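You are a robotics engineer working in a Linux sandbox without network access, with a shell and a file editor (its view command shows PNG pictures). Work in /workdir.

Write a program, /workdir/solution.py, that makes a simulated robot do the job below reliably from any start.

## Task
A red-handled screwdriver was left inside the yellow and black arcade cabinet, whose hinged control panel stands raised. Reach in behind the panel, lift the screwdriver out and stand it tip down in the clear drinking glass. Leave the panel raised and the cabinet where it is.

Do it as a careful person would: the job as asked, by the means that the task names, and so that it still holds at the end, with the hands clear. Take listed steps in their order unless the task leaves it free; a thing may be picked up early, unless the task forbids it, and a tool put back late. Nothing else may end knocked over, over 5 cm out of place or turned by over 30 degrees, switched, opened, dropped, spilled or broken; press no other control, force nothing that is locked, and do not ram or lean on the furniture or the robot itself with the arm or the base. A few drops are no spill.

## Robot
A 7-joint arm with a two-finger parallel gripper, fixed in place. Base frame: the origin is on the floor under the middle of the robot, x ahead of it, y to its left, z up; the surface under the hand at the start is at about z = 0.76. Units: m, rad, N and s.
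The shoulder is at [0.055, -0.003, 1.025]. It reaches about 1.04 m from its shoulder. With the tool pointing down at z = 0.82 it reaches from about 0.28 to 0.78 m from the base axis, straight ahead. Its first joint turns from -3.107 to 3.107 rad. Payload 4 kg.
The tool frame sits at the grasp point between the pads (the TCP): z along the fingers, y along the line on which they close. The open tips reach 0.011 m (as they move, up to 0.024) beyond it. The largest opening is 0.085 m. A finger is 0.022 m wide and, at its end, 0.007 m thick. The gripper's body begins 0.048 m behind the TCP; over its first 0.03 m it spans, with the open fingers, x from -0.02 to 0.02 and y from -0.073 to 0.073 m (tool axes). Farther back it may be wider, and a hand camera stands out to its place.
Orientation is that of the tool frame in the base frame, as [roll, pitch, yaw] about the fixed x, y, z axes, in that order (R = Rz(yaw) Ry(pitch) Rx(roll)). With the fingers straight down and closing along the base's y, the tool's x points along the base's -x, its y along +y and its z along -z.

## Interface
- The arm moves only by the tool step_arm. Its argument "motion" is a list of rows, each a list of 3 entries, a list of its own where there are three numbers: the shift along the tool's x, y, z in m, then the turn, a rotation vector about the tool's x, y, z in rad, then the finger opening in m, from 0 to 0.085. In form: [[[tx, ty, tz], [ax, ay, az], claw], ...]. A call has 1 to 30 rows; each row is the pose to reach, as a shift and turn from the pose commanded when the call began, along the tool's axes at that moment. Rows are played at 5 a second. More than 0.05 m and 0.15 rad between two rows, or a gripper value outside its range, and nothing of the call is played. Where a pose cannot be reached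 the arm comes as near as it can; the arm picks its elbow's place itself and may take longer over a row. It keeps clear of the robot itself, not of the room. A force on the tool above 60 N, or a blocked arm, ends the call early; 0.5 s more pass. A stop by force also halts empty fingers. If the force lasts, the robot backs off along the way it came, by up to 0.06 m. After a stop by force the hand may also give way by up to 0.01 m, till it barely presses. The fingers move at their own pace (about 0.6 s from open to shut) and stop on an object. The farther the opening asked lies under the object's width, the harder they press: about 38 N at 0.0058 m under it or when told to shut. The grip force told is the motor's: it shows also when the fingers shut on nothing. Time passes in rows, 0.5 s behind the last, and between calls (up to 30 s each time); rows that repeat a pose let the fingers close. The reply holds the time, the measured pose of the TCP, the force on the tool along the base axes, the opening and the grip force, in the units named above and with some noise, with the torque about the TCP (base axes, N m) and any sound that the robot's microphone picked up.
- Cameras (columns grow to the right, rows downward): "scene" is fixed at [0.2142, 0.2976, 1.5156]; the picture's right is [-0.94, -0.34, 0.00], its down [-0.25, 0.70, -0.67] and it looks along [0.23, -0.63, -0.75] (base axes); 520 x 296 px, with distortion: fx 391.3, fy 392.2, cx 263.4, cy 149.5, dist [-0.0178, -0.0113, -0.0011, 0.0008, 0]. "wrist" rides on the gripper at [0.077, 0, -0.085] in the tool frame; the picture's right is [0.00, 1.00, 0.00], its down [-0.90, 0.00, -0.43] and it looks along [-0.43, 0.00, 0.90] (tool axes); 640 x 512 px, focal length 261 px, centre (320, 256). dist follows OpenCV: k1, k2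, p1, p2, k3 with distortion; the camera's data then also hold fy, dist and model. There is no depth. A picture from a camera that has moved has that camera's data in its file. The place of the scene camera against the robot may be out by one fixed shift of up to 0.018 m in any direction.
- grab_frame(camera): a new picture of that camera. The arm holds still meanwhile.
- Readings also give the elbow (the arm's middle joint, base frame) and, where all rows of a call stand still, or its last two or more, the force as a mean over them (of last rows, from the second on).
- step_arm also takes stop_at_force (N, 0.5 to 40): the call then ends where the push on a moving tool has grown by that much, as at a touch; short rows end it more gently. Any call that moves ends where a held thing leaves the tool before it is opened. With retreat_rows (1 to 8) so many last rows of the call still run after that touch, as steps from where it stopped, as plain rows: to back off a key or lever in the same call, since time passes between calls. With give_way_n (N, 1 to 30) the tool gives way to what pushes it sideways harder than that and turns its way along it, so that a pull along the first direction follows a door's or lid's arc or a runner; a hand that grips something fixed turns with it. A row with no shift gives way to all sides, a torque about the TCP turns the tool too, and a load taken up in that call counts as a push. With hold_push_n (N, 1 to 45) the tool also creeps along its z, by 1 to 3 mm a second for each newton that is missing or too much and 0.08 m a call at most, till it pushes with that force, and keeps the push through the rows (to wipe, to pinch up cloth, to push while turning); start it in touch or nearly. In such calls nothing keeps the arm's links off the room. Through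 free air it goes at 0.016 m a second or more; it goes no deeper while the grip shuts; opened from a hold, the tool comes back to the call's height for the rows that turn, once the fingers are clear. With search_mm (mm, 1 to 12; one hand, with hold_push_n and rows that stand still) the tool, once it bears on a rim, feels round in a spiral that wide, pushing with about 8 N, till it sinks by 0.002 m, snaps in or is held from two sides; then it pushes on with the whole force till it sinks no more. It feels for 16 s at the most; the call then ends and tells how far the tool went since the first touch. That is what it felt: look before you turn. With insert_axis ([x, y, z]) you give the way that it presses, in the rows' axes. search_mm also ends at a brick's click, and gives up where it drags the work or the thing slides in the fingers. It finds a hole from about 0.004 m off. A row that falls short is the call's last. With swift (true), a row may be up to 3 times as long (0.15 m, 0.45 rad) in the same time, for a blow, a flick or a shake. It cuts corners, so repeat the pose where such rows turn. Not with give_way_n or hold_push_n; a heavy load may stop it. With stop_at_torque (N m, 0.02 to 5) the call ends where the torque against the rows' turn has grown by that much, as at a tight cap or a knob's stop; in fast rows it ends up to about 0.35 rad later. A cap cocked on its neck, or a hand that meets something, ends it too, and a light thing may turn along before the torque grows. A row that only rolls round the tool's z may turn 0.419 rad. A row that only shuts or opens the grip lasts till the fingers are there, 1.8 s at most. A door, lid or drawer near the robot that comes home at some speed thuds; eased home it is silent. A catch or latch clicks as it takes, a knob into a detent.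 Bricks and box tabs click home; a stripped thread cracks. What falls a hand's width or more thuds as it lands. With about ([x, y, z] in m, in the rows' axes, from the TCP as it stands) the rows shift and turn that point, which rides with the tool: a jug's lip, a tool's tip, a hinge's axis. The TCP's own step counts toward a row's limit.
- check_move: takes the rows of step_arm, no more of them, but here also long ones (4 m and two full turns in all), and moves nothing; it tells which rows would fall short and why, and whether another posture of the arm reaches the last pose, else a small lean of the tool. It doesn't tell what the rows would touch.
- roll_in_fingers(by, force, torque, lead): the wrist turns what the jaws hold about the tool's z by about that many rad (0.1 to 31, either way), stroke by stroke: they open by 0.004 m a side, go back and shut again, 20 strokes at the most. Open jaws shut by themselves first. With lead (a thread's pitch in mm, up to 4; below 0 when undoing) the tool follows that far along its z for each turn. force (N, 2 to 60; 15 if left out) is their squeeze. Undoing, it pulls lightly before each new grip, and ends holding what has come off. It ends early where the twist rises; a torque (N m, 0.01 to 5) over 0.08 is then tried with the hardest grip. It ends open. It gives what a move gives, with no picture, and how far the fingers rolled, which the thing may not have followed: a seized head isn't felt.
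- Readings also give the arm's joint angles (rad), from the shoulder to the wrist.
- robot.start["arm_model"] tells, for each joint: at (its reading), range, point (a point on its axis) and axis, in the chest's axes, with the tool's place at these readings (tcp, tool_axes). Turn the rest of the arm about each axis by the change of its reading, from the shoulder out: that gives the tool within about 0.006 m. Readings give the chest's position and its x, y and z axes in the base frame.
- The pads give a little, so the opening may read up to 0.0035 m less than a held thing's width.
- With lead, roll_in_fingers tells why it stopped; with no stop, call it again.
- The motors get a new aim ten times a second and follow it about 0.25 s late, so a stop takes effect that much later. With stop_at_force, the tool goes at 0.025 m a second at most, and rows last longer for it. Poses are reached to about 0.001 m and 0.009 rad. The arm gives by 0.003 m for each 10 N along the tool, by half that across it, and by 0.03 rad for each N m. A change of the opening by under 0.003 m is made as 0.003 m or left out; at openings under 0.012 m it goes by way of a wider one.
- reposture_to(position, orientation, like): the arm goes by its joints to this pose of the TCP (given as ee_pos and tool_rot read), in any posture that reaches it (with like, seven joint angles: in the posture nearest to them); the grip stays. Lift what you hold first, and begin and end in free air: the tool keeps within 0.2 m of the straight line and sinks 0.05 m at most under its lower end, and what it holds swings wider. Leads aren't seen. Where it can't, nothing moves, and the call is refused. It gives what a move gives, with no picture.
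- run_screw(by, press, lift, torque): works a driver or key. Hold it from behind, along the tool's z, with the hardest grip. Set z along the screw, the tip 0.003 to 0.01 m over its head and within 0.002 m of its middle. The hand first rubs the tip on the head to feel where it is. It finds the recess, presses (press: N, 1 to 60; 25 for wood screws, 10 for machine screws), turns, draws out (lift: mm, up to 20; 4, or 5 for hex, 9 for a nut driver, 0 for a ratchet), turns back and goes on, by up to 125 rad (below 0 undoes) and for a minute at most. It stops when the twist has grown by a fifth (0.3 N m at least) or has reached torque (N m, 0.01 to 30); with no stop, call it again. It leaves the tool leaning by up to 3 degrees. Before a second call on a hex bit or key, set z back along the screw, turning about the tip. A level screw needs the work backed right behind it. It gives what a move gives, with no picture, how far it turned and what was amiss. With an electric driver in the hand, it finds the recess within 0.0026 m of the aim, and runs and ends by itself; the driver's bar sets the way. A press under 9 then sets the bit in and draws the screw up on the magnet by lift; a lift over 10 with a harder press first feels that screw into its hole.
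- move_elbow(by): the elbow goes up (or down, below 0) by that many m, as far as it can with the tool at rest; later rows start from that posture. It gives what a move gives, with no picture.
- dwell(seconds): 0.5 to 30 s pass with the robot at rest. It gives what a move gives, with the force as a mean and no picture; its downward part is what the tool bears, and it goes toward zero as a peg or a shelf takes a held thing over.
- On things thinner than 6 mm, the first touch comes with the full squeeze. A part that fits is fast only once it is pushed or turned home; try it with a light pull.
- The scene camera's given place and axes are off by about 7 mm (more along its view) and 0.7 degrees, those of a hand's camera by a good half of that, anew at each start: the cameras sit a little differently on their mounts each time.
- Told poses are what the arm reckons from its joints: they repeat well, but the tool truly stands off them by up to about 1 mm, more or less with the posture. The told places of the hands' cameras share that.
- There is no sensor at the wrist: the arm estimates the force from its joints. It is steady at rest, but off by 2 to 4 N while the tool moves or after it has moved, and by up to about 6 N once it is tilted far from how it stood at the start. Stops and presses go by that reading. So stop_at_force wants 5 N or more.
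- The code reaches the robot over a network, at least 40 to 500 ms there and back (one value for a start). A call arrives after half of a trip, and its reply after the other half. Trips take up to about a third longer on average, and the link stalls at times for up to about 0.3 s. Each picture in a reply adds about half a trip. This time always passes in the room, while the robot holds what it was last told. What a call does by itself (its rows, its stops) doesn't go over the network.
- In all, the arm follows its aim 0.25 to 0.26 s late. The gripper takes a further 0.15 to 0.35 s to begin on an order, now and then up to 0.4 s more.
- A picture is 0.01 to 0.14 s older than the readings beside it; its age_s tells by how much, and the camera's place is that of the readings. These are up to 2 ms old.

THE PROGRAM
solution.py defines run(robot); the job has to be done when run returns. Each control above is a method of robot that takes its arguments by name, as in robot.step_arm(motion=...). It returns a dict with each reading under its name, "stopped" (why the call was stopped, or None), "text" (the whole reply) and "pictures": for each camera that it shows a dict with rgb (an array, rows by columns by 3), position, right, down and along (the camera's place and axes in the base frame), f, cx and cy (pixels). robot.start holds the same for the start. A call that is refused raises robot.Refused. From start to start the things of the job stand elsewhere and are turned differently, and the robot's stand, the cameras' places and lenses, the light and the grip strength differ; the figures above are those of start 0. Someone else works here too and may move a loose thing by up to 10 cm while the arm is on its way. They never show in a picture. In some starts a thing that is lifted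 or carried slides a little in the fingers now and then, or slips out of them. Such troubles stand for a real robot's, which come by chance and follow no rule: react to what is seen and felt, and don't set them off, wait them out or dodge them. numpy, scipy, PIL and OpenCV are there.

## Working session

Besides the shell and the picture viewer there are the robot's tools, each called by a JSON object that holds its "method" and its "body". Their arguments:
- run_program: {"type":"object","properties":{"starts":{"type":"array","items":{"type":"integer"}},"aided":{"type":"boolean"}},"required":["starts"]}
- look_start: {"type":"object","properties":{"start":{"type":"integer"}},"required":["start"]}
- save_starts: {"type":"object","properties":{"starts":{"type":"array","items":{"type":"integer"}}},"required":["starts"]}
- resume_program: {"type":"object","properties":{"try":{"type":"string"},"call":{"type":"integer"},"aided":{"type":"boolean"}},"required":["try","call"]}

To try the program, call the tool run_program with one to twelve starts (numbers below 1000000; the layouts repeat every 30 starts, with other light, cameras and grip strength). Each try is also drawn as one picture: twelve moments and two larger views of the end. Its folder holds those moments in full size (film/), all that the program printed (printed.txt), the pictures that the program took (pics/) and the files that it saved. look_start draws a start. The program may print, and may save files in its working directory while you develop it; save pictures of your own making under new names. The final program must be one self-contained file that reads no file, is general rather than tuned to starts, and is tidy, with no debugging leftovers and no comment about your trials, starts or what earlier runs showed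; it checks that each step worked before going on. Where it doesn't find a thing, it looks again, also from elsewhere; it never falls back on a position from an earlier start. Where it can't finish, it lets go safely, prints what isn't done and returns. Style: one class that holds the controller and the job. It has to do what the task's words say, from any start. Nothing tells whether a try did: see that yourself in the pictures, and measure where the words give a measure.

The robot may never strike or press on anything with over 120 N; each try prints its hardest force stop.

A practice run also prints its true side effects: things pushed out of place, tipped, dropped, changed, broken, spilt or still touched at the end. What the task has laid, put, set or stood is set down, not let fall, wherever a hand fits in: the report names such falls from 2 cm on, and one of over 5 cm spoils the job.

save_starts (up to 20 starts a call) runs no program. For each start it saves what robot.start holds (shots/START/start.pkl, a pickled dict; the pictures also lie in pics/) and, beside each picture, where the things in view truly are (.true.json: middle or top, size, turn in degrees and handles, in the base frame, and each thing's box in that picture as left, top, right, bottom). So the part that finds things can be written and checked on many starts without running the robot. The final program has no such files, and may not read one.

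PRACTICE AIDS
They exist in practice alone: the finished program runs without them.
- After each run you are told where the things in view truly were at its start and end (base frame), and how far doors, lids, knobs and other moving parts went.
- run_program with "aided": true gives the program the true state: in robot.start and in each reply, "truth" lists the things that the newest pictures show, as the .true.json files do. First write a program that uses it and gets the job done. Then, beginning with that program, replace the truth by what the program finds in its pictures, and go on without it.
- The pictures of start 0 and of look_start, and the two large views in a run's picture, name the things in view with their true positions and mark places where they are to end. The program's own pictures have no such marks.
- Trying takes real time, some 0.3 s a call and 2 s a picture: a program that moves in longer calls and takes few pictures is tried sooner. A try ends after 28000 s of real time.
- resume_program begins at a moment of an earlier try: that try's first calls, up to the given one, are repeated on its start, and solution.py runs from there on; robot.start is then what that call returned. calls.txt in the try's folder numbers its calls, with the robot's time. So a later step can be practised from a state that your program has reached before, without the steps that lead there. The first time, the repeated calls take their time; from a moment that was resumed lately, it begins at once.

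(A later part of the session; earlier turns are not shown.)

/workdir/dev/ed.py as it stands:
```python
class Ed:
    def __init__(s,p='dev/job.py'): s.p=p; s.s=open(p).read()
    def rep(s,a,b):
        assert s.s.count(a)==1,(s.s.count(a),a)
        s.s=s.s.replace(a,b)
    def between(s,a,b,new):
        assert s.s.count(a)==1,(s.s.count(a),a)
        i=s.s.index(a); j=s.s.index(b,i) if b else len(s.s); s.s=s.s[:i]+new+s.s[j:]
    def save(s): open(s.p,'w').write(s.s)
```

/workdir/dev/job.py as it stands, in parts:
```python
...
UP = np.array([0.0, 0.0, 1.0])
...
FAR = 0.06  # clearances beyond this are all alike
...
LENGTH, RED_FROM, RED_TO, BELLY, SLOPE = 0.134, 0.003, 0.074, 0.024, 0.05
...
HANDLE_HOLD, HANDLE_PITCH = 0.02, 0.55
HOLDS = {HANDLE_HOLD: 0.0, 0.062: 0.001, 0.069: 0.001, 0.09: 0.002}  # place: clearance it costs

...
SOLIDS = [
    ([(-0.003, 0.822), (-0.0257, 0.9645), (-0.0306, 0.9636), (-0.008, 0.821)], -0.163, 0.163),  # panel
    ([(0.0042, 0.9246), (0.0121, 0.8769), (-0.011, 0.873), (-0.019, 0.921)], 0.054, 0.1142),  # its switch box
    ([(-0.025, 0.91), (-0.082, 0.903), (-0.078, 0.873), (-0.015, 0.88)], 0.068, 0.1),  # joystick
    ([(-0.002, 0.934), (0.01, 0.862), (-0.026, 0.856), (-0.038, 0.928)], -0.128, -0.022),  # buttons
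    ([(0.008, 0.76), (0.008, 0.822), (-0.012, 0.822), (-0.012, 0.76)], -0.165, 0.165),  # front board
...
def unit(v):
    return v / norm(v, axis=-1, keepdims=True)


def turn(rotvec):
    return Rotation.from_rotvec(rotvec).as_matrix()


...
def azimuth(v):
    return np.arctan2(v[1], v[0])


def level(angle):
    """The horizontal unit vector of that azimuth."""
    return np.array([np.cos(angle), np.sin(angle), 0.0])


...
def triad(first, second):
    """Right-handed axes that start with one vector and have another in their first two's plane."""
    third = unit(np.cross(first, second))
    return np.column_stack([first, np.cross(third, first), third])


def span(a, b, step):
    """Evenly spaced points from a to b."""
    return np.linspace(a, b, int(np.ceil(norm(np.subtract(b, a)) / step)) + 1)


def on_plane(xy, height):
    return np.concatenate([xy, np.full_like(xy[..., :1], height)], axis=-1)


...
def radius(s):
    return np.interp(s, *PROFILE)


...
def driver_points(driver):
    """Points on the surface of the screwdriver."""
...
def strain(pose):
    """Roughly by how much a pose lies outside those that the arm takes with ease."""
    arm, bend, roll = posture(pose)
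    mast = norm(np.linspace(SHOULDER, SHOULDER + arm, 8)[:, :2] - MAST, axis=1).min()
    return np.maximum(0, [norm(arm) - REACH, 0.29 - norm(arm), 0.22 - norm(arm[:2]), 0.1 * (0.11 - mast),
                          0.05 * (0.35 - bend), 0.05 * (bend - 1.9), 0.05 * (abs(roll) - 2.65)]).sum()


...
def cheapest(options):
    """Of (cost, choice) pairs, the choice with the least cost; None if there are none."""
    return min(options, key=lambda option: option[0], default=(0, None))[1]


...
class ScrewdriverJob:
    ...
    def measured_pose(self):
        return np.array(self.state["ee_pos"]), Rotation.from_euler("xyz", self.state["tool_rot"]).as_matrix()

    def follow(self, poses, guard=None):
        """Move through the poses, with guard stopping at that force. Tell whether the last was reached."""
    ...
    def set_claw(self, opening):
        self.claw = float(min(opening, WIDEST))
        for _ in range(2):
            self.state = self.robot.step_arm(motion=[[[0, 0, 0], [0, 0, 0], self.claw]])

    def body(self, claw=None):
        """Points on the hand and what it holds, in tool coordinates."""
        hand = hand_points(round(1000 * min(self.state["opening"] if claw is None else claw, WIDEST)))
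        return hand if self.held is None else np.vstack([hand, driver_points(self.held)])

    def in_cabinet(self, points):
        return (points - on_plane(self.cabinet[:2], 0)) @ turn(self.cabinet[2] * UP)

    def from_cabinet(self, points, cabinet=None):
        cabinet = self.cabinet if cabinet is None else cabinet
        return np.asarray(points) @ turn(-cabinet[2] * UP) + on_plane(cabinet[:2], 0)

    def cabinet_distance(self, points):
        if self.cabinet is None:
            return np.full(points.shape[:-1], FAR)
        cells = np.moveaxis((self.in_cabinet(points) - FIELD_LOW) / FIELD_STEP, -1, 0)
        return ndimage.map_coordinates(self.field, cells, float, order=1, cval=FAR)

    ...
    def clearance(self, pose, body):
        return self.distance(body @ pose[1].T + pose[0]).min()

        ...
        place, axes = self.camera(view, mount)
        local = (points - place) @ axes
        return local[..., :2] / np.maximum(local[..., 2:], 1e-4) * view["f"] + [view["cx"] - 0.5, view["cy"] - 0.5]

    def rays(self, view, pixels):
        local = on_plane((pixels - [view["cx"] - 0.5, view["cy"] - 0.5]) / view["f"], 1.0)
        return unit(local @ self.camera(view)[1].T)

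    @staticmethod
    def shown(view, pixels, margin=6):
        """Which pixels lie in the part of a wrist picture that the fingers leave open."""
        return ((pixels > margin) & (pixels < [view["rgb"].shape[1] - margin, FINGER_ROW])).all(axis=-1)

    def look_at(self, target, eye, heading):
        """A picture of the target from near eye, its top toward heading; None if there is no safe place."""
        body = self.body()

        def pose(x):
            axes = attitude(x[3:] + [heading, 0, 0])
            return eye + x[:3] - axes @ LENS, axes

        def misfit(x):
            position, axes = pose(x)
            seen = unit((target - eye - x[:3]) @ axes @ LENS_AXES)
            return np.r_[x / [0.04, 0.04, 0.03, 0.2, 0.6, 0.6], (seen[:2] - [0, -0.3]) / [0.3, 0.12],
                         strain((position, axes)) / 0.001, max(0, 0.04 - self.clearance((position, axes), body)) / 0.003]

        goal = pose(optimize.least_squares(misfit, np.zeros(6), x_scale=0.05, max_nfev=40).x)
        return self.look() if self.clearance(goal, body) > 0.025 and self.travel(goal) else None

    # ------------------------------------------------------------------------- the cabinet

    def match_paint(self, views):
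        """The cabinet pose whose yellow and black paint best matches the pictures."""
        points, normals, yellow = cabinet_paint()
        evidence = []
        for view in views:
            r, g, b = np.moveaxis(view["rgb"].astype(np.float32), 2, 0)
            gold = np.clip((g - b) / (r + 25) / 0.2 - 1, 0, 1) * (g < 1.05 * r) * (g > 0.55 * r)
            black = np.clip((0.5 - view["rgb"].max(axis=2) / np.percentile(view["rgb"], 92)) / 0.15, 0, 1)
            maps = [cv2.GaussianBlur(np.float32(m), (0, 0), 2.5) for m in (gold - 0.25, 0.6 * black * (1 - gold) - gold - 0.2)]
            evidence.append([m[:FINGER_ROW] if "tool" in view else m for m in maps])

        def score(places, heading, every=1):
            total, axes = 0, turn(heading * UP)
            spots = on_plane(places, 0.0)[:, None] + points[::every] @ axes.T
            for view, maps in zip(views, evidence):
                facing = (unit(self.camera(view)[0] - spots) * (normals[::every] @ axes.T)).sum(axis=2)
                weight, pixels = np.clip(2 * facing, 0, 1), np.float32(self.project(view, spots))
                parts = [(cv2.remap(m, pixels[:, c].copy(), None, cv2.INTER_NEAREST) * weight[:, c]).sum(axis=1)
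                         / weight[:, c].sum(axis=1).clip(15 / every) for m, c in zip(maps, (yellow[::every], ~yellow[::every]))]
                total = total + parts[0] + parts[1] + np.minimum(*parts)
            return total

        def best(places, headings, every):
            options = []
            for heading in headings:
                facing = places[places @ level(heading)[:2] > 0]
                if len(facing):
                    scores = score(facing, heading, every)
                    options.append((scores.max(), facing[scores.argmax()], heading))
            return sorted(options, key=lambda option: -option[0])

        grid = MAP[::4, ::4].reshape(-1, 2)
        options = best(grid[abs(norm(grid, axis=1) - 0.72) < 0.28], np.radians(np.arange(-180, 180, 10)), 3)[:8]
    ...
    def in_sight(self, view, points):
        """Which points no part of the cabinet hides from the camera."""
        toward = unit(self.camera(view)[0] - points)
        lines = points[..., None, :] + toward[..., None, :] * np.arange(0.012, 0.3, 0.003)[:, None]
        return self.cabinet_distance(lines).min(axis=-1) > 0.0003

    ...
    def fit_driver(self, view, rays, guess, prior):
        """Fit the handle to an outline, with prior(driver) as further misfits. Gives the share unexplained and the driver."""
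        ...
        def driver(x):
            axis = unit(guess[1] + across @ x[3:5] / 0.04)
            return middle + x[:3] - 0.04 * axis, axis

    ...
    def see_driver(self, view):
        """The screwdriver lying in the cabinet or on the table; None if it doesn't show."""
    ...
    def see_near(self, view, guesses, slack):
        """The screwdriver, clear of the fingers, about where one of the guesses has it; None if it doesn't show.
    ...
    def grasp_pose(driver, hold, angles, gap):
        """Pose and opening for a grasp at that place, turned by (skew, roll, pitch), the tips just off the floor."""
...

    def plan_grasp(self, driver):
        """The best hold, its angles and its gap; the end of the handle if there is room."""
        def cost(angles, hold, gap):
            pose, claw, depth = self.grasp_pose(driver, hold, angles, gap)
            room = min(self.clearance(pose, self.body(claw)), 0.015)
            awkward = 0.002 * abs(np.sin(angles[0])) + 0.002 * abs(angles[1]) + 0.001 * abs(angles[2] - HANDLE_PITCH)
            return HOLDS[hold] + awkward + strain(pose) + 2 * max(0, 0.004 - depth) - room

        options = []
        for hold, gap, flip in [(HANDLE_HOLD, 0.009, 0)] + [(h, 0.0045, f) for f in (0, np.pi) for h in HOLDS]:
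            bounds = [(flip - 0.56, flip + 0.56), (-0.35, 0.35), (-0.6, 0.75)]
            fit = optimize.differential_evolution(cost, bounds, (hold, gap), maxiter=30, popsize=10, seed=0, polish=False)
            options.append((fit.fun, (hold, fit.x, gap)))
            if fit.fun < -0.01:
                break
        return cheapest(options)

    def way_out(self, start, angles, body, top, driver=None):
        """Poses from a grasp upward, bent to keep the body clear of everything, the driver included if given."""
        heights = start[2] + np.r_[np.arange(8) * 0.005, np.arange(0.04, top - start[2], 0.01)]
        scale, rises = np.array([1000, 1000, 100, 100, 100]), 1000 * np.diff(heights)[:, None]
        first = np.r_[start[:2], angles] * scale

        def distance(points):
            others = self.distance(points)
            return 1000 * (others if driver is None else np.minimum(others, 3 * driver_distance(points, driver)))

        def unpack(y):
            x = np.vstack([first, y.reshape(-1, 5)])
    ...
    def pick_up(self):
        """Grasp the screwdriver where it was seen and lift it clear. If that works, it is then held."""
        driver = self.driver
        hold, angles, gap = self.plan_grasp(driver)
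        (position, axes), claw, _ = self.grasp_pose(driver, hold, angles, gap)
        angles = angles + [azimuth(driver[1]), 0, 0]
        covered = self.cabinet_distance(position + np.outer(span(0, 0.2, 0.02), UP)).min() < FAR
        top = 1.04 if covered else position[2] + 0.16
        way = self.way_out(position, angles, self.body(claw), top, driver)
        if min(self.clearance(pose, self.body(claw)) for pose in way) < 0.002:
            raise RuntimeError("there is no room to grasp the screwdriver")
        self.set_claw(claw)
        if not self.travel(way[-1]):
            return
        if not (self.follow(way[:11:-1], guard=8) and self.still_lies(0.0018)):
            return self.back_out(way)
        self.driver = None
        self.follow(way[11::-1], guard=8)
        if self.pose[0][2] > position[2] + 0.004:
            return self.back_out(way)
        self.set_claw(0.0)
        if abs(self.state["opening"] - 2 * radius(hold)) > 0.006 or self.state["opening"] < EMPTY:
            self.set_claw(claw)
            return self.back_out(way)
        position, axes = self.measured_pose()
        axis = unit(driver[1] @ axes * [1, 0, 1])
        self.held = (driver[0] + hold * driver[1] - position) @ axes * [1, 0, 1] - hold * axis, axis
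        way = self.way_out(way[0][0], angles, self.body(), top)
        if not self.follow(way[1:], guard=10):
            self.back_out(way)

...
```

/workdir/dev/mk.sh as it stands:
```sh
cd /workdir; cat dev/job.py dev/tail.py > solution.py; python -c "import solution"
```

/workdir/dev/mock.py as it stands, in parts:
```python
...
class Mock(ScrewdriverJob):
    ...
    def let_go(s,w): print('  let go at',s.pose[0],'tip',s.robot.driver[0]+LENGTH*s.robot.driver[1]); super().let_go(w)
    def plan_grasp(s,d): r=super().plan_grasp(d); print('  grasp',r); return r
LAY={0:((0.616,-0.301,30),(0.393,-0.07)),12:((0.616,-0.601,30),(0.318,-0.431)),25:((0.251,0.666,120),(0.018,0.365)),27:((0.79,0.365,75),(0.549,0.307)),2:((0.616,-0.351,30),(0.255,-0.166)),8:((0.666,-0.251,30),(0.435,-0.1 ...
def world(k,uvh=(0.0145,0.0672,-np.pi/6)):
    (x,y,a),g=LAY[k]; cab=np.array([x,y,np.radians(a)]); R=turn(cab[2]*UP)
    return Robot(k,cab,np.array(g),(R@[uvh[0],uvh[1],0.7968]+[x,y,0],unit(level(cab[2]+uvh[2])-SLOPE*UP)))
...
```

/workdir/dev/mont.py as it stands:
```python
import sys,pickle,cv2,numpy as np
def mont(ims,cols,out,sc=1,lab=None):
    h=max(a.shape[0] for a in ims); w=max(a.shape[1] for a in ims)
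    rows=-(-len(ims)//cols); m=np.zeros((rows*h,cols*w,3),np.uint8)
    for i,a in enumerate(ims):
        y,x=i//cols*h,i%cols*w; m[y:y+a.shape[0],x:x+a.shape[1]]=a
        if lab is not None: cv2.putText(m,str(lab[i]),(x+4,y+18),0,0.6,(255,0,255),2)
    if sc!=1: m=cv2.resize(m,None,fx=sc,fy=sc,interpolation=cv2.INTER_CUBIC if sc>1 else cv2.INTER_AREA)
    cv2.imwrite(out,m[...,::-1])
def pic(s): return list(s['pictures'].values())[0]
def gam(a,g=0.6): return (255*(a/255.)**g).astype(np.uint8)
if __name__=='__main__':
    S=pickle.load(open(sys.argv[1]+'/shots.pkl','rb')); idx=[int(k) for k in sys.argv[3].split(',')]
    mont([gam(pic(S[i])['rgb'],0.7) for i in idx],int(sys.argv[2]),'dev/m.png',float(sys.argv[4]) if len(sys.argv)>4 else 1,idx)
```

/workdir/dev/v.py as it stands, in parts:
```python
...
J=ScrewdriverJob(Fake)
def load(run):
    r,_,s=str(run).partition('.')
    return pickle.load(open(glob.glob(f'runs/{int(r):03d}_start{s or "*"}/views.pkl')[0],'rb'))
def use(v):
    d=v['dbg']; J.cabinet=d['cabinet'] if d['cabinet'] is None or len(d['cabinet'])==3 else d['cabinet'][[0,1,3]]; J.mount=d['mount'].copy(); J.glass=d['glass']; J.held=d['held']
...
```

View /workdir/runs/018_start7/film.png

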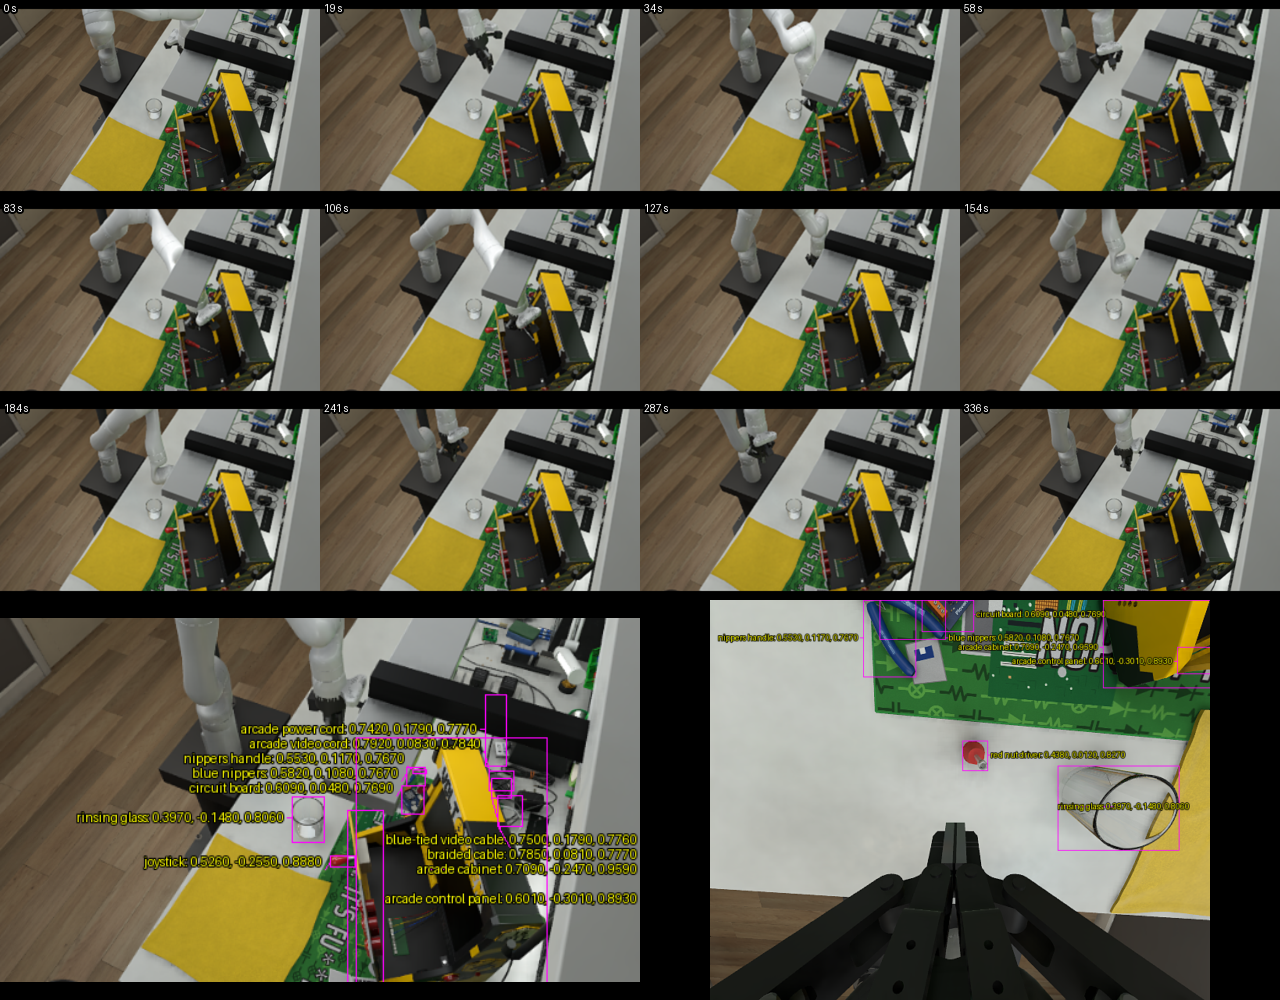

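```bash
cd /workdir; python - <<'EOF'
import sys; sys.path.insert(0,'dev')
from ed import Ed
e=Ed()
e.rep('''        """The screwdriver lying in the cabinet or on the table; None if it doesn't show."""''','''        """The screwdriver in the cabinet or on the table, lying or standing on end; None if it doesn't show."""''')
e.between("            if not (0.04 < length < 0.11","    def see_near(",'''            if not (0.02 < length < 0.12 and 0.014 < width < 0.045 and self.in_sight(view, middle)):
                continue

            def lying(driver):
                return [(driver[0][2] + BELLY * driver[1][2] - height) / 0.001, (driver[1][2] + SLOPE) / 0.02]

            def standing(driver):
                return np.r_[(driver[0][2] - floor) / 0.001, driver[1][:2] / 0.005]

            if length > 0.04:
                for axis in unit(np.array([axes[0], -axes[0]]) - SLOPE * UP):
                    options.append(self.fit_driver(view, rays, (middle - 0.037 * axis, axis), lying))
            foot = on_plane(middle[:2] + (place - middle)[:2] * 0.024 / (place[2] - height), floor)
            if self.cabinet_distance(foot + 0.1 * UP) > 0.03:
                unexplained, (foot, _) = self.fit_driver(view, rays, (foot, UP), standing)
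                options.append((unexplained + 0.15, (foot, UP)))
        return cheapest([option for option in options if option[0] < 0.4])

''')
e.rep("advance = (floor + 0.0015 - lowest - middle[2]) / axes[2, 2]","advance = min((floor + 0.0015 - lowest - middle[2]) / axes[2, 2], -0.01)")
e.between("        options = []\n        for hold, gap, flip in","            fit = optimize.differential_evolution",'''        if driver[1][2] > 0.9:
            kinds = [(NECK, 0.014, [(-np.pi, np.pi), (-0.02, 0.02), (0.95, 1.1)])]
        else:
            kinds = [(hold, gap, [(flip - 0.56, flip + 0.56), (-0.35, 0.35), (-0.6, 0.75)])
                     for hold, gap, flip in [(HANDLE_HOLD, 0.009, 0)] + [(h, 0.0045, f) for f in (0, np.pi) for h in HOLDS]]
        options = []
        for hold, gap, bounds in kinds:
''')
e.rep("HOLDS = {HANDLE_HOLD: 0.0, 0.062: 0.001,","HOLDS = {HANDLE_HOLD: 0.0, NECK: 0.001,")
e.rep("LENGTH, RED_FROM, RED_TO, BELLY, SLOPE = 0.134, 0.003, 0.074, 0.024, 0.05","LENGTH, RED_FROM, BELLY, NECK, RED_TO, SLOPE = 0.134, 0.003, 0.024, 0.062, 0.074, 0.05")
e.rep('''            shifts = (seen[0] - rear + np.outer([BELLY, RED_TO], seen[1] - axis)) @ triad(axis, UP)
            if (abs(shifts) < [2 * tolerance, np.inf, tolerance]).all():
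''','''            shifts = seen[0] - rear + np.outer([BELLY, RED_TO], seen[1] - axis)
            if norm(shifts[:, :2], axis=1).max() < 2 * tolerance and abs(shifts @ self.pose[1][:, 1]).max() < tolerance:
''')
e.save()
EOF
cat > dev/t16.py <<'EOF'
import sys; sys.path.insert(0,'dev')
from v import *
for run in sys.argv[1:]:
    out=[]
    for v in load(run):
        if 'tool' not in v or v['n']<7 or v['dbg']['held'] is not None: continue
        use(v); s=J.see_driver(v)
        out.append('%d:'%v['n']+('-' if s is None else ('U' if s[1][2]>0.9 else 'L')+'%.0f,%.0f'%tuple(1000*(s[0]+0.067*s[1])[:2])))
    print(run,*out)
EOF
python dev/t16.py 18.7 18.14 18.5 17.10 17.11 17.5 16.9 12.8 12.27; grep -n "held thing left" runs/018_start7/calls.txt | cut -c1-100; grep "^    #" runs/018_start7/log.txt | grep -B1 -A1 "t193.9" | cut -c1-100; sed -n '66,74p' runs/018_start7/calls.txt | cut -c1-120
```

```text
    #66 t192.4 21 10 [0.4273, 0.0541, 0.9477] F [0.3, -0.2, -2.2] w 0.0248 q [-0.2, 0.37, 0.13, 1.93
    #67 t193.9 25  [0.4268, 0.0539, 1.0137] F [1.2, 0.4, -0.8] w 0.0 q [-0.19, 0.27, 0.13, 1.82, -0.
    #68 t199.6 25  [0.3638, 0.0447, 0.9659] F [0.5, -0.7, -1.5] w 0.0 q [0.22, 0.01, 0.09, 2.14, -0.
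66 192.4 s step_arm
67 193.9 s step_arm
68 199.6 s step_arm
69 200.5 s step_arm
70 200.6 s grab_frame
71 206.5 s step_arm
72 208.9 s step_arm
73 208.9 s grab_frame
74 215.2 s step_armTraceback (most recent call last):
  File "/workdir/dev/t16.py", line 7, in <module>
    use(v); s=J.see_driver(v)
              ~~~~~~~~~~~~^^^
  File "/workdir/dev/job.py", line 740, in see_driver
    if self.cabinet_distance(foot + 0.1 * UP) > 0.03:
       ~~~~~~~~~~~~~~~~~~~~~^^^^^^^^^^^^^^^^^
  File "/workdir/dev/job.py", line 351, in cabinet_distance
    return ndimage.map_coordinates(self.field, cells, float, order=1, cval=FAR)
           ~~~~~~~~~~~~~~~~~~~~~~~^^^^^^^^^^^^^^^^^^^^^^^^^^^^^^^^^^^^^^^^^^^^^
    raise RuntimeError('input and output rank must be > 0')
RuntimeError: input and output rank must be > 0
```

```bash
cd /workdir; python - <<'EOF'
import sys; sys.path.insert(0,'dev')
from ed import Ed
e=Ed()
e.rep("self.cabinet_distance(foot + 0.1 * UP) > 0.03","self.cabinet_distance(foot + np.outer([NECK, LENGTH], UP)).min() > 0.02")
e.save()
EOF
python dev/t16.py 18.7 18.14 18.5 17.10 17.11 17.5 16.9 12.8 12.27; sh dev/mk.sh
```

```text
18.7 7:- 8:L650,112 9:L661,-235 10:L660,-235 12:L420,113 13:L420,113 14:L426,111 15:L426,110 16:U438,13 17:L415,57 18:U438,13 19:- 20:L407,57 21:U438,13 22:U438,13 23:U438,13 24:U438,13 25:- 26:- 27:U437,13 28:U438,13 29:- 30:- 31:L472,58 32:U438,13 33:L458,68 34:U439,13 35:L477,53 36:U438,13
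18.14 7:- 8:- 9:L661,-235 10:L660,-236 11:L676,-241 12:L676,-241 26:L389,-144 27:L389,-145 28:L432,27 29:L432,26 30:L422,12 31:L422,13 32:L423,17 33:L424,16 36:- 37:-
18.5 7:- 8:- 9:L660,-236 10:L659,-236 12:L419,-66 13:L420,-66 16:- 17:-
17.10 7:L651,165 8:- 9:L660,-184 10:L659,-184 11:L440,76 12:L441,75 15:- 16:L654,180
17.11 7:- 8:L661,-335 9:- 10:L656,29 11:- 12:L661,-336 13:L660,-336 14:L376,217 15:L375,216 16:L375,215 19:L647,15 20:-
17.5 7:- 8:L660,-239 9:- 10:L651,112 11:L659,-238 12:- 13:L660,-237 14:L657,-239 15:-
16.9 7:- 8:- 9:L661,-285 10:L660,-286 11:L662,-283 12:L663,-284 13:L677,-288 14:L677,-288 15:L647,-236 16:L646,-235 17:L638,-249 18:L637,-248 19:L635,-249 20:L634,-248 21:L636,-252 22:L635,-253 23:L633,-247 24:L632,-246 25:L636,-248 26:L635,-248 28:L417,-167 29:L417,-168 32:- 33:-
12.8 7:L654,112 8:- 9:L711,-186 10:L712,-185 12:L460,111 13:L459,111 20:L703,159 21:-
12.27 7:L525,682 8:L524,681 9:L775,443 10:L775,442 11:L364,497 12:L365,497 13:L417,478 14:L417,478 15:L417,479 16:L418,479 17:L417,481 18:L418,481 19:L417,477 20:L417,478 21:L419,475 22:L419,475 23:L336,516 24:L337,516 29:L361,414 30:L360,414 37:L525,682 38:L523,298
```

{"method": "resume_program", "body": {"try": "018_start7", "call": 69, "aided": true}}

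```text
start 7: the program ran to its end; ended at 373 s after 65 calls; force stops 0; side effects: none; picture: runs/019_start7/film.png
truly, at the start (base frame, m): red nut driver middle [0.661, -0.236, 0.793], turned -90.0 degrees; beaker top [0.397, -0.148, 0.772], turned -15.0 degrees; coin button middle [0.629, -0.08, 0.875], slid to -0.0 (shut 0.0, open 0.003); circuit board middle [0.609, 0.048, 0.769], turned -38.0 degrees; rinsing glass middle [0.397, -0.148, 0.806], turned -15.0 degrees; nippers handle middle [0.553, 0.117, 0.767], turned to -0.0 degrees (shut 0.0, open 14.0); blue nippers middle [0.582, 0.108, 0.767], turned -129.0 degrees; joystick middle [0.526, -0.255, 0.888], turned to -0.9 degrees (shut 0.0, open -12.0); video plug middle [0.641, 0.075, 0.768], turned -38.0 degrees; board power plug middle [0.652, 0.06, 0.767], turned -38.0 degrees; barrel plug middle [0.669, 0.017, 0.767], turned -139.0 degrees; thin white cable middle [0.768, -0.021, 0.865]; board power lead middle [0.68, 0.104, 0.777]; inline switch box middle [0.675, 0.121, 0.768], turned 23.0 degrees; arcade control panel middle [0.601, -0.301, 0.893], turned to 75.0 degrees (shut 0.0, open 75.0); arcade cabinet middle [0.709, -0.247, 0.959], turned -60.0 degrees
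truly, at the end (base frame, m): red nut driver middle [0.396, -0.155, 0.829], turned 42.0 degrees; joystick middle [0.526, -0.255, 0.888], turned to -0.9 degrees (shut 0.0, open -12.0); arcade control panel middle [0.601, -0.301, 0.893], turned to 75.0 degrees (shut 0.0, open 75.0); y button middle [0.61, -0.348, 0.914], slid to -0.0 (shut 0.0, open 0.003); x button middle [0.628, -0.381, 0.918], slid to -0.0 (shut 0.0, open 0.003); a button middle [0.634, -0.379, 0.881], slid to -0.0 (shut 0.0, open 0.003); l button middle [0.648, -0.413, 0.91], slid to -0.0 (shut 0.0, open 0.003); arcade cabinet middle [0.709, -0.247, 0.959], turned -60.0 degrees; rinsing glass middle [0.397, -0.148, 0.806], turned -15.0 degrees; microfibre cloth middle [0.353, -0.423, 0.763], its own corners [[0.188, -0.253, 0.763], [0.185, -0.577, 0.764], [0.508, -0.585, 0.765], [0.51, -0.262, 0.767]], 100% lying open; exit button middle [0.819, -0.397, 0.875], slid to -0.0 (shut 0.0, open 0.003); speaker cord middle [0.844, -0.467, 1.056]; barrel plug middle [0.669, 0.017, 0.767], turned -139.0 degrees; circuit board middle [0.609, 0.048, 0.769], turned -38.0 degrees; usb extension cable middle [0.683, -0.527, 0.769], turned 149.0 degrees
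truly, parts that move: coin button slides from 0 (shut) to 3 (open) mm: -0 at the start, -0 to -0 on the way, -0 at the end; nippers handle turns from 0 (shut) to 14 (open) degrees: -0 at the start, -0 to -0 on the way, -0 at the end; joystick turns from 0 (shut) to -12 (open) degrees: -0.9 at the start, -0.9 to -0.9 on the way, -0.9 at the end; arcade control panel turns from 0 (shut) to 75 (open) degrees: 75 at the start, 75 to 75 on the way, 75 at the end; exit button slides from 0 (shut) to 3 (open) mm: -0 at the start, -0 to -0 on the way, -0 at the end; y button slides from 0 (shut) to 3 (open) mm: -0 at the start, -0 to -0 on the way, -0 at the end; x button slides from 0 (shut) to 3 (open) mm: -0 at the start, -0 to -0 on the way, -0 at the end; b button slides from 0 (shut) to 3 (open) mm: -0 at the start, -0 to -0 on the way, -0 at the end
The screwdriver stands tip down in the glass.
The cabinet stands in its place with the panel raised.
```

```bash
cd /workdir; sed -n '/^see_glass/,$p' runs/019_start7/log.txt | grep -v "^see_near\|^way_out" | cut -c1-165 | sed 's/ e \[.*//' | sed -n '8,62p'
```

```text
    #24 t265.1 25  [0.3786, 0.0125, 1.0218] F [0.2, 1.4, 0.9] w 0.04 q [0.58, -0.05, 0.52, 1.99, 0.03, 1.07, -0.03]
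    #25 t266.8 6  [0.3783, 0.0125, 0.9458] F [-0.3, -0.3, -2.1] w 0.04 q [0.54, 0.07, 0.54, 2.17, -0.05, 0.79, 0.07]
  look V10 wrist #26 ([0.438, 0.012, 0.827], 180) [0.397, -0.148, 0.806]
see_driver (V10) -> ([0.4379 0.0129 0.7603],[0.0000 0.0000 1.0000]) centre [0.4379 0.0129 0.8273] 0.1s
plan_grasp () -> (0.0620,[-1.8177 -0.0196 0.9501],0.0140)  0.3s
    #27 t268.3 1  [0.3784, 0.0125, 0.946] F [-0.2, -0.4, -2.1] w 0.044 q [0.54, 0.06, 0.54, 2.17, -0.05, 0.79, 0.07]
    #28 t269.1 1  [0.3784, 0.0125, 0.946] F [-0.2, -0.3, -2.0] w 0.044 q [0.54, 0.06, 0.54, 2.17, -0.05, 0.79, 0.07]
    #29 t274.8 25  [0.4253, 0.0186, 0.978] F [-0.7, 2.2, -0.2] w 0.044 q [1.04, 0.62, 0.88, 1.7, 0.18, 1.33, -1.6]
    #30 t277.4 10  [0.4402, 0.0213, 0.9875] F [-2.4, 3.7, -2.0] w 0.044 q [1.09, 0.86, 1.01, 1.55, 0.16, 1.48, -1.97]
    #31 t281.6 10 8 [0.4396, 0.0205, 0.9081] F [0.2, 2.8, -2.3] w 0.044 q [1.06, 0.99, 0.95, 1.61, 0.08, 1.34, -2.04]
  look V11 wrist #32 ([0.438, 0.012, 0.827], 180) [0.397, -0.148, 0.806]
see_driver (V11) -> ([0.4387 0.0127 0.7601],[0.0000 0.0000 1.0000]) centre [0.4387 0.0127 0.8271] 0.1s
still_lies (0.0018) -> True  1.0s
    #33 t285.7 13 8 [0.4397, 0.021, 0.8283] F [0.5, 1.8, -1.5] w 0.044 q [1.03, 1.13, 0.88, 1.62, -0.0, 1.22, -2.09]
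    #34 t287.6 1  [0.4397, 0.0204, 0.8297] F [-0.5, 2.1, 2.5] w 0.0156 q [1.03, 1.13, 0.88, 1.62, -0.0, 1.22, -2.09]
    #35 t288.4 1  [0.4397, 0.0204, 0.8297] F [-0.4, 2.2, 2.3] w 0.0156 q [1.03, 1.13, 0.88, 1.62, -0.0, 1.22, -2.09]
    #36 t295.5 21 10 [0.44, 0.0212, 0.9882] F [0.4, 3.1, -2.8] w 0.0156 q [1.09, 0.86, 1.02, 1.55, 0.16, 1.48, -1.97]
pick_up () -> None held ([-0.0521 -0.0000 0.0465],[0.8153 0.0000 -0.5791]) 19.0s
plan_insertion () -> None  0.0s
plan_lay_down () -> ([0.3751 0.1631 0.7862],R)  0.0s
    #37 t297.2 25  [0.4373, 0.0328, 0.9881] F [1.4, 2.1, -1.1] w 0.0 q [1.09, 0.8, 0.93, 1.57, 0.21, 1.47, -1.78]
!! STOP stopped in row 5: the held thing left the tool; the commanded pose is now the measured one | t: 297.2 ee_pos: [0.4373, 0.0328, 0.9881] tool_rot: [2.796, -0.8
travel (([0.3751 0.1631 0.9862],R)) -> False  1.7s
lay_down () -> None  1.8s
    #38 t303.0 25  [0.3853, 0.0281, 0.9697] F [1.7, 0.7, 0.2] w 0.0 q [0.78, 0.11, 0.6, 2.04, 0.11, 0.97, -0.43]
    #39 t304.9 7  [0.3742, 0.0276, 0.966] F [-0.3, 0.5, -1.4] w 0.0 q [0.68, 0.02, 0.61, 2.14, -0.01, 0.86, 0.02]
  look V12 wrist #40 ([0.464, 0.238, 0.77], 87) [0.397, -0.148, 0.806]
see_driver (V12) -> ([0.4513 0.1738 0.7737],[0.1919 0.9799 -0.0538]) centre [0.4641 0.2394 0.7701] 0.4s
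    #41 t309.1 15  [0.4026, 0.183, 0.9456] F [-0.6, -1.8, 0.0] w 0.0 q [0.85, 0.23, 0.44, 1.97, -0.15, 0.84, 0.17]
  look V13 wrist #42 ([0.464, 0.238, 0.77], 87) [0.397, -0.148, 0.806]
see_driver (V13) -> ([0.4513 0.1731 0.7737],[0.1909 0.9804 -0.0478]) centre [0.4641 0.2388 0.7705] 1.0s
plan_grasp () -> (0.0200,[-0.0007 -0.0002 0.5563],0.0090)  0.2s
    #43 t311.6 1  [0.4026, 0.183, 0.9456] F [-0.8, -1.9, -0.1] w 0.0436 q [0.85, 0.23, 0.44, 1.97, -0.15, 0.84, 0.17]
    #44 t312.4 1  [0.4026, 0.183, 0.9456] F [-0.6, -1.8, 0.0] w 0.0436 q [0.85, 0.23, 0.44, 1.97, -0.15, 0.84, 0.17]
    #45 t316.8 19  [0.4531, 0.1829, 0.9471] F [0.5, 0.2, -0.1] w 0.0436 q [0.17, 0.32, 0.14, 2.01, -0.82, 0.86, 1.9]
    #46 t321.0 10 8 [0.4532, 0.1835, 0.8674] F [0.2, 0.3, 0.6] w 0.0436 q [0.12, 0.48, 0.09, 2.1, -1.03, 0.69, 2.19]
  look V14 wrist #47 ([0.464, 0.238, 0.77], 87) [0.397, -0.148, 0.806]
see_driver (V14) -> ([0.4511 0.1726 0.7738],[0.1921 0.9802 -0.0491]) centre [0.4640 0.2383 0.7705] 0.9s
still_lies (0.0018) -> True  1.7s
    #48 t326.0 13 8 [0.4528, 0.1844, 0.7877] F [0.4, 0.0, 1.2] w 0.0436 q [0.05, 0.69, -0.02, 2.15, -1.32, 0.54, 2.55]
    #49 t327.8 1  [0.4528, 0.1843, 0.7877] F [0.1, 0.0, 1.5] w 0.0244 q [0.05, 0.69, -0.02, 2.15, -1.32, 0.54, 2.55]
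    #50 t328.6 1  [0.4528, 0.1843, 0.7877] F [0.2, -0.1, 1.5] w 0.0244 q [0.05, 0.69, -0.02, 2.15, -1.32, 0.54, 2.55]
    #51 t335.8 21 10 [0.4528, 0.1838, 0.9475] F [1.5, -0.6, -1.5] w 0.0244 q [0.17, 0.32, 0.14, 2.0, -0.81, 0.87, 1.9]
pick_up () -> None held ([-0.0170 0.0000 0.0059],[0.8226 -0.0000 0.5686]) 23.1s
plan_insertion () -> R  0.1s
    #52 t341.7 25  [0.4663, -0.0144, 1.0606] F [0.2, -0.3, -0.9] w 0.0244 q [0.2, 0.06, 0.22, 1.79, 0.03, 1.04, 1.4]
    #53 t346.9 23  [0.3904, -0.1836, 1.0009] F [0.1, 1.9, -2.8] w 0.0244 q [0.23, 0.23, 0.37, 1.92, 0.53, 1.1, 1.26]
  look V15 wrist #54 ([0.392, -0.175, 0.944], 24) [0.397, -0.148, 0.806]
check_hold (V15) -> True held ([-0.0176 -0.0005 0.0054],[0.8154 0.0090 0.5789]) 0.1s
see_glass (V15) -> [0.3967 -0.1481]  0.1s
    #55 t350.7 4 6 [0.3924, -0.1698, 0.9353] F [-2.5, 1.0, -1.1] w 0.0244 q [0.24, 0.34, 0.35, 2.03, 0.55, 0.92, 1.13]
  look V16 wrist #56 ([0.394, -0.161, 0.878], 24) [0.397, -0.148, 0.806]
see_glass (V16) -> [0.3970 -0.1472]  0.1s
check_hold (V16) -> True held ([-0.0174 -0.0006 0.0059],[0.8123 0.0099 0.5831]) 0.1s
    #57 t353.6 3 6 [0.3924, -0.1696, 0.8911] F [1.4, 1.9, 0.9] w 0.0244 q [0.24, 0.43, 0.36, 2.09, 0.58, 0.78, 1.04]
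```

```bash
cd /workdir; cat > dev/t17.py <<'EOF'
import sys; sys.path.insert(0,'dev')
from mock import *
from multiprocessing import Pool
j=Mock(world(0)); j.cabinet=j.robot.cab
def f(a):
    u,v,h=a; R=turn(j.cabinet[2]*UP); axis=unit(level(j.cabinet[2]+h)-SLOPE*UP)
    d=(j.from_cabinet([u,v,0.7956])-BELLY*axis,axis); P=j.in_cabinet(driver_points(d))
    if P[:,0].min()<0.008 or P[:,0].max()>0.21 or abs(P[:,1]).max()>0.16: return '     .    '
    hold,angles,gap=j.plan_grasp(d); (p,A),claw,_=j.grasp_pose(d,hold,angles,gap)
    way=j.way_out(p,angles+[azimuth(axis),0,0],j.body(claw),1.04,d)
    return '%2.0f:%4.1f/%2.0f'%(1000*hold,1000*min(j.clearance(q,j.body(claw)) for q in way),1000*min(9e-3,strain((p,A))))
import io,contextlib
def g(a):
    with contextlib.redirect_stdout(io.StringIO()): return f(a)
H=[-150,-120,-90,-60,-30,0,30,60,90,120,150]
with Pool(2) as pool:
    for v in map(float,sys.argv[1].split(',')):
        print('v',v,*['%10d'%h for h in H])
        for u in map(float,sys.argv[2].split(',')):
            print('%.3f '%u,*pool.map(g,[(u,v,np.radians(h)) for h in H]),flush=True)
EOF
OMP_NUM_THREADS=1 timeout 570 python dev/t17.py 0.04 0.022,0.05,0.08,0.095,0.11,0.125
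```

```text
v 0.04       -150       -120        -90        -60        -30          0         30         60         90        120        150
0.022       .          .     90:-5.8/ 0      .          .          .          .          .     90:-6.0/ 0      .          .    
0.050       .          .     20: 3.6/ 0 62: 4.6/ 0 62: 4.3/ 0 69: 3.5/ 0 69: 4.1/ 0 62: 4.5/ 0 69: 4.7/ 0      .          .    
0.080       .     20: 4.3/ 0 69: 7.1/ 0 20: 6.1/ 0 20: 5.0/ 0 20: 0.3/ 0 20: 4.7/ 0 20: 4.7/ 0 20: 5.1/ 0 20: 5.6/ 0      .    
0.095       .     69: 7.2/ 0 20: 1.4/ 0 20: 3.1/ 0 20: 2.1/ 0 20: 2.9/ 0 20: 4.6/ 0 20: 3.6/ 0 20: 2.0/ 0 62: 6.2/ 0      .    
0.110  20: 5.4/ 0 20: 5.7/ 0 20:-4.7/ 0 20: 2.9/ 5 20: 0.1/ 0      .     20: 6.7/ 0 20: 6.6/ 0 20: 1.9/ 2 62: 3.3/ 0 69: 6.4/ 0
0.125  90: 6.8/ 0 69: 3.2/ 0 20:-5.8/ 0 20:-0.9/ 0      .          .          .     20: 2.0/ 0 20:-0.3/ 2 90: 5.7/ 0 90: 6.1/ 0
```

```bash
cd /workdir; cp dev/job.py dev/job_v2.py; python - <<'EOF'
import sys; sys.path.insert(0,'dev')
from ed import Ed
e=Ed()
e.between("    def plan_grasp(self, driver):","    def way_out(",'''    @staticmethod
    def gripped(driver, hold, pose):
        """The screwdriver in tool coordinates, once the closing fingers have turned it in line with them."""
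        position, axes = pose
        axis = unit(driver[1] @ axes * [1, 0, 1])
        return (driver[0] + hold * driver[1] - position) @ axes * [1, 0, 1] - hold * axis, axis

    def grasps(self, driver):
        """Grasps as (hold, angles, gap), the best first: by the end of the handle if there is room."""
        def cost(angles, hold, gap):
            pose, claw, depth = self.grasp_pose(driver, hold, angles, gap)
            rear, axis = self.gripped(driver, hold, pose)
            swung = self.clearance(pose, rear + np.outer([0, RED_TO, LENGTH], axis)) - 0.005
            room = min(self.clearance(pose, self.body(claw)), swung, 0.015)
            awkward = 0.002 * abs(np.sin(angles[0])) + 0.002 * abs(angles[1]) + 0.001 * abs(angles[2] - HANDLE_PITCH)
            return HOLDS[hold] + awkward + strain(pose) + 2 * max(0, 0.004 - depth) - room

        def best(hold, gap, skew, pitch=(-0.6, 0.75)):
            fit = optimize.differential_evolution(cost, [skew, (-0.35, 0.35), pitch], (hold, gap),
                                                  maxiter=30, popsize=10, seed=0, polish=False)
            return fit.fun, (hold, fit.x, gap)

        if driver[1][2] > 0.9:
            yield best(NECK, 0.014, (-np.pi, np.pi), (0.95, 1.1))[1]
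            return
        misfit, grasp = best(HANDLE_HOLD, 0.009, (-0.56, 0.56))
        if misfit < -0.01:
            yield grasp
        for skew in (0.56, 1.1):
            options = [best(hold, 0.0045, (flip - skew, flip + skew)) for flip in (0, np.pi) for hold in HOLDS]
            yield from (grasp for misfit, grasp in sorted(options, key=lambda option: option[0]) if misfit < 0.004)

    def plan_grasp(self, driver):
        """The first grasp with a clear way to it, else the clearest: its hold, angles, opening and that way."""
        options = []
        for hold, angles, gap in self.grasps(driver):
            pose, claw, _ = self.grasp_pose(driver, hold, angles, gap)
            angles = angles + [azimuth(driver[1]), 0, 0]
            way = self.way_out(pose[0], angles, self.body(claw), driver)
            room = min(self.clearance(step, self.body(claw)) for step in way)
            if room > 0.001:
                options.append((-room, (hold, angles, claw, way)))
            if room > 0.003:
                break
        if not options:
            raise RuntimeError("there is no room to grasp the screwdriver")
        return cheapest(options)

''')
e.rep('''    def way_out(self, start, angles, body, top, driver=None):
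        """Poses from a grasp upward, bent to keep the body clear of everything, the driver included if given."""
        heights = start[2] + np.r_[np.arange(8) * 0.005, np.arange(0.04, top - start[2], 0.01)]
''','''    def way_out(self, start, angles, body, driver=None):
        """Poses from a grasp upward, bent to keep the body clear of everything, the driver included if given."""
        covered = self.cabinet_distance(start + np.outer(span(0, 0.2, 0.02), UP)).min() < FAR
        heights = start[2] + np.r_[np.arange(8) * 0.005, np.arange(0.04, 0.235 if covered else 0.165, 0.01)]
''')
e.between("        hold, angles, gap = self.plan_grasp(driver)","        self.set_claw(claw)\n        if not self.travel",'''        hold, angles, claw, way = self.plan_grasp(driver)
''')
e.rep("if self.pose[0][2] > position[2] + 0.004:","if self.pose[0][2] > way[0][0][2] + 0.004:")
e.between("        position, axes = self.measured_pose()\n        axis = unit(driver[1] @","        if not self.follow(way[1:]",'''        self.held = self.gripped(driver, hold, self.measured_pose())
        way = self.way_out(way[0][0], angles, self.body())
''')
e.rep("0.069: 0.001, 0.09: 0.002}","0.069: 0.001, 0.09: 0.002, 0.108: 0.003}")
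e.save()
s=open('dev/t17.py').read()
a=s.index("    hold,angles,gap=j.plan"); b=s.index("import io")
s=s[:a]+'''    j.held=None
    try: hold,angles,claw,way=j.plan_grasp(d)
    except RuntimeError: return '      X     '
    room=min(j.clearance(q,j.body(claw)) for q in way); j.held=j.gripped(d,hold,way[0]); B=j.body(2*radius(hold)); out=j.way_out(way[0][0],angles,B)
    return '%3.0f:%1.0f/%2.0f s%2.0f'%(1000*hold,min(9,1000*room),1000*min(j.clearance(q,B) for q in out[1:]),np.degrees(np.arcsin(abs(axis@way[0][1][:,1]))))
'''+s[b:]
s=s.replace("'     .    '","'      .     '").replace("%10d","%12d")
open('dev/t17.py','w').write(s)
s=open('dev/mock.py').read().replace("print('  grasp',r)","print('  grasp',r[:3])"); open('dev/mock.py','w').write(s)
EOF
OMP_NUM_THREADS=1 timeout 575 python dev/t17.py 0.04 0.022,0.035,0.08,0.11,0.125
```

```text
v 0.04         -150         -120          -90          -60          -30            0           30           60           90          120          150
0.022        .            .            X            .            .            .            .            .            X            .            .     
0.035        .            .            X       62:5/ 6 s10  69:4/ 5 s30  90:4/ 7 s31  62:5/ 6 s11  69:5/ 5 s 2       X            .            .     
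0.080        .       20:4/ 5 s 1  69:7/ 8 s30  20:6/ 7 s 2  20:5/ 6 s24  20:4/ 6 s51  20:5/ 6 s23  20:5/ 6 s 5  20:5/ 5 s30  20:5/ 7 s 5       .     
0.110   20:5/ 7 s 9  20:6/ 7 s21  20:5/ 7 s52  20:3/ 4 s 8  20:3/-31 s56       .       20:7/-38 s 8  20:6/-40 s22  20:3/-41 s53  62:3/ 4 s11  69:6/ 7 s31
0.125   90:7/ 8 s27  69:3/ 3 s14       X            X            .            .            .       20:2/-31 s12       X       90:6/ 7 s 9  90:6/ 7 s30
```

```bash
cd /workdir; cat > dev/t18.py <<'EOF'
import sys; sys.path.insert(0,'dev')
import job
job.SOLIDS[5]=([(0.1287, 0.8827), (0.1335, 0.9133), (0.159, 1.075), (0.131, 1.103), (0.13, 1.155),(0.3, 1.155), (0.3, 0.8827)], -0.165, 0.165) if len(sys.argv)>1 else job.SOLIDS[5]
from mock import *
j=Mock(world(0)); j.cabinet=j.robot.cab
for u,v,h in [(0.11,0.04,30),(0.11,0.04,60),(0.11,0.04,-30),(0.095,0.04,0),(0.095,0.08,-30)]:
    h=np.radians(h); axis=unit(level(j.cabinet[2]+h)-SLOPE*UP); d=(j.from_cabinet([u,v,0.7956])-BELLY*axis,axis); j.held=None
    hold,angles,claw,way=j.plan_grasp(d); H=j.body(2*radius(hold)); j.held=j.gripped(d,hold,way[0]); B=j.body(2*radius(hold)); out=j.way_out(way[0][0],angles,B)
    print('   all ',*['%.0f'%(1000*j.clearance(q,B)) for q in out]); print('   hand',*['%.0f'%(1000*j.clearance(q,H)) for q in out]); print('   u',*['%.0f'%(1000*j.in_cabinet(q[0])[0]) for q in out])
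EOF
(OMP_NUM_THREADS=1 python dev/t18.py > dev/oA.txt &  OMP_NUM_THREADS=1 python dev/t18.py 1 > dev/oF.txt; wait); cat dev/oA.txt; echo; cat dev/oF.txt
```

```text
  grasp (0.02, array([ 1.203, -0.179,  0.441]), np.float64(0.03639502400018055))
   all  7 8 8 7 6 6 5 4 4 6 7 3 -0 -7 -13 -13 -2 -38 -18 -18 -6 -18 -13 -31 16 16 10 -31
   hand 7 8 8 7 6 6 5 4 4 6 7 3 0 2 7 7 2 -38 -18 -18 -6 -18 -13 11 18 35 57 1
   u 98 98 98 98 98 98 98 98 98 98 98 98 98 98 94 94 76 66 110 104 67 96 66 107 67 65 62 121
  grasp (0.02, array([ 1.188, -0.168,  0.453]), np.float64(0.04466166101760053))
   all  7 7 7 7 6 6 5 4 4 6 7 3 -1 -11 -13 -12 14 -2 -18 -40 -3 -2 -12 -16 44 36 12 -31
   hand 7 7 7 7 6 6 5 4 4 6 7 3 -0 2 8 -12 14 -2 -18 -40 -3 -2 -12 -0 44 37 51 -7
   u 99 99 99 99 99 99 98 98 98 98 99 98 99 98 94 95 64 38 127 191 92 97 71 93 29 -7 68 129
  grasp (0.02, array([ 1.053, -0.241,  0.464]), 0.085)
   all  3 3 5 6 7 7 5 5 5 7 3 -1 -1 -4 -6 -6 1 -6 19 -2 -6 -17 -11 -2 -3 -4 5 -31
   hand 3 3 5 6 7 7 5 5 5 7 3 -1 -1 -0 5 9 7 12 19 -2 -6 -17 -2 -2 -3 4 33 -9
   u 104 104 103 103 103 103 103 103 103 103 103 103 101 101 98 95 80 81 43 -11 -117 78 87 65 64 73 55 136
  grasp (0.02, array([ 1.006, -0.078,  0.388]), np.float64(0.04841814729913741))
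   all  3 4 4 5 6 6 7 8 9 11 12 13 3 -5 -7 -6 -6 -5 -1 -2 14 -10 7 -9 23 2 -31 -31
   hand 3 4 4 5 6 6 7 8 9 11 12 14 15 17 15 -3 11 -0 0 -2 14 -10 11 -9 23 43 23 36
   u 85 85 85 85 85 85 85 85 85 85 85 85 85 84 84 81 61 59 51 -22 14 72 -49 45 -3 49 97 90
  grasp (0.02, array([-0.11 ,  0.047,  0.383]), np.float64(0.035443680575294505))
   all  3 2 -1 4 4 3 6 9 9 10 10 13 14 16 5 8 7 -2 14 24 -6 -7 0 44 32 32 40 49
   hand 3 2 -1 4 4 3 6 9 9 10 10 13 14 16 5 8 7 -2 14 24 -6 -7 0 44 32 33 40 49
   u 86 88 100 100 96 98 95 92 91 89 85 78 70 59 71 63 33 29 45 57 106 245 107 59 14 -11 -34 -41

  grasp (0.02, array([ 1.195, -0.171,  0.447]), np.float64(0.036202483547145115))
   all  7 8 9 9 9 9 10 10 10 11 11 13 15 16 14 15 14 17 21 24 26 27 29 30 32 33 34 36
   hand 7 8 9 9 9 9 10 10 10 11 11 13 15 16 14 15 20 21 23 28 33 38 41 45 41 39 39 39
   u 98 98 98 99 98 97 96 95 93 91 89 84 78 71 64 56 51 48 47 46 46 46 46 46 46 46 46 46
  grasp (0.02, array([ 1.188, -0.168,  0.453]), np.float64(0.04466166101760053))
   all  7 8 8 9 9 9 10 10 10 11 11 13 15 15 14 13 14 19 21 24 26 27 28 29 30 32 33 35
   hand 7 8 8 9 9 9 10 10 10 11 11 13 15 15 14 14 19 21 24 28 32 38 46 46 43 43 43 42
   u 99 98 98 98 98 97 96 95 94 92 89 84 77 69 61 54 50 48 47 47 46 46 47 47 47 47 48 48
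  grasp (0.02, array([ 1.093, -0.182,  0.498]), 0.085)
   all  3 5 7 8 9 10 10 11 11 12 12 14 17 19 19 20 21 19 19 19 17 19 21 23 26 28 30 32
   hand 3 5 7 8 9 10 10 11 11 12 12 14 17 19 20 20 21 19 19 20 22 24 25 27 31 34 34 35
   u 105 102 101 99 99 97 96 95 94 91 88 84 79 74 69 64 59 55 51 48 45 44 44 44 44 44 44 44
  grasp (0.02, array([ 1.006, -0.091,  0.381]), np.float64(0.04835966148103492))
   all  3 5 6 8 8 9 10 10 11 11 12 13 15 16 14 13 13 13 15 19 21 23 25 27 29 31 33 34
   hand 3 5 6 8 8 9 10 10 11 11 12 13 15 16 14 13 14 14 15 21 27 32 34 37 43 45 46 48
   u 85 90 92 95 96 96 95 94 92 89 84 78 72 65 58 49 42 38 36 34 33 31 31 31 31 31 31 31
  grasp (0.02, array([-0.109,  0.045,  0.385]), np.float64(0.03542150552325973))
   all  3 4 5 5 6 7 7 8 8 9 10 13 15 15 13 12 14 17 18 21 24 25 27 29 30 32 34 35
   hand 3 4 5 5 6 7 7 8 8 9 10 13 15 15 13 12 16 17 18 21 24 25 28 31 35 39 37 37
   u 86 89 92 93 93 93 93 92 91 88 84 79 74 67 60 52 48 47 46 45 44 44 44 44 44 45 45 46
```

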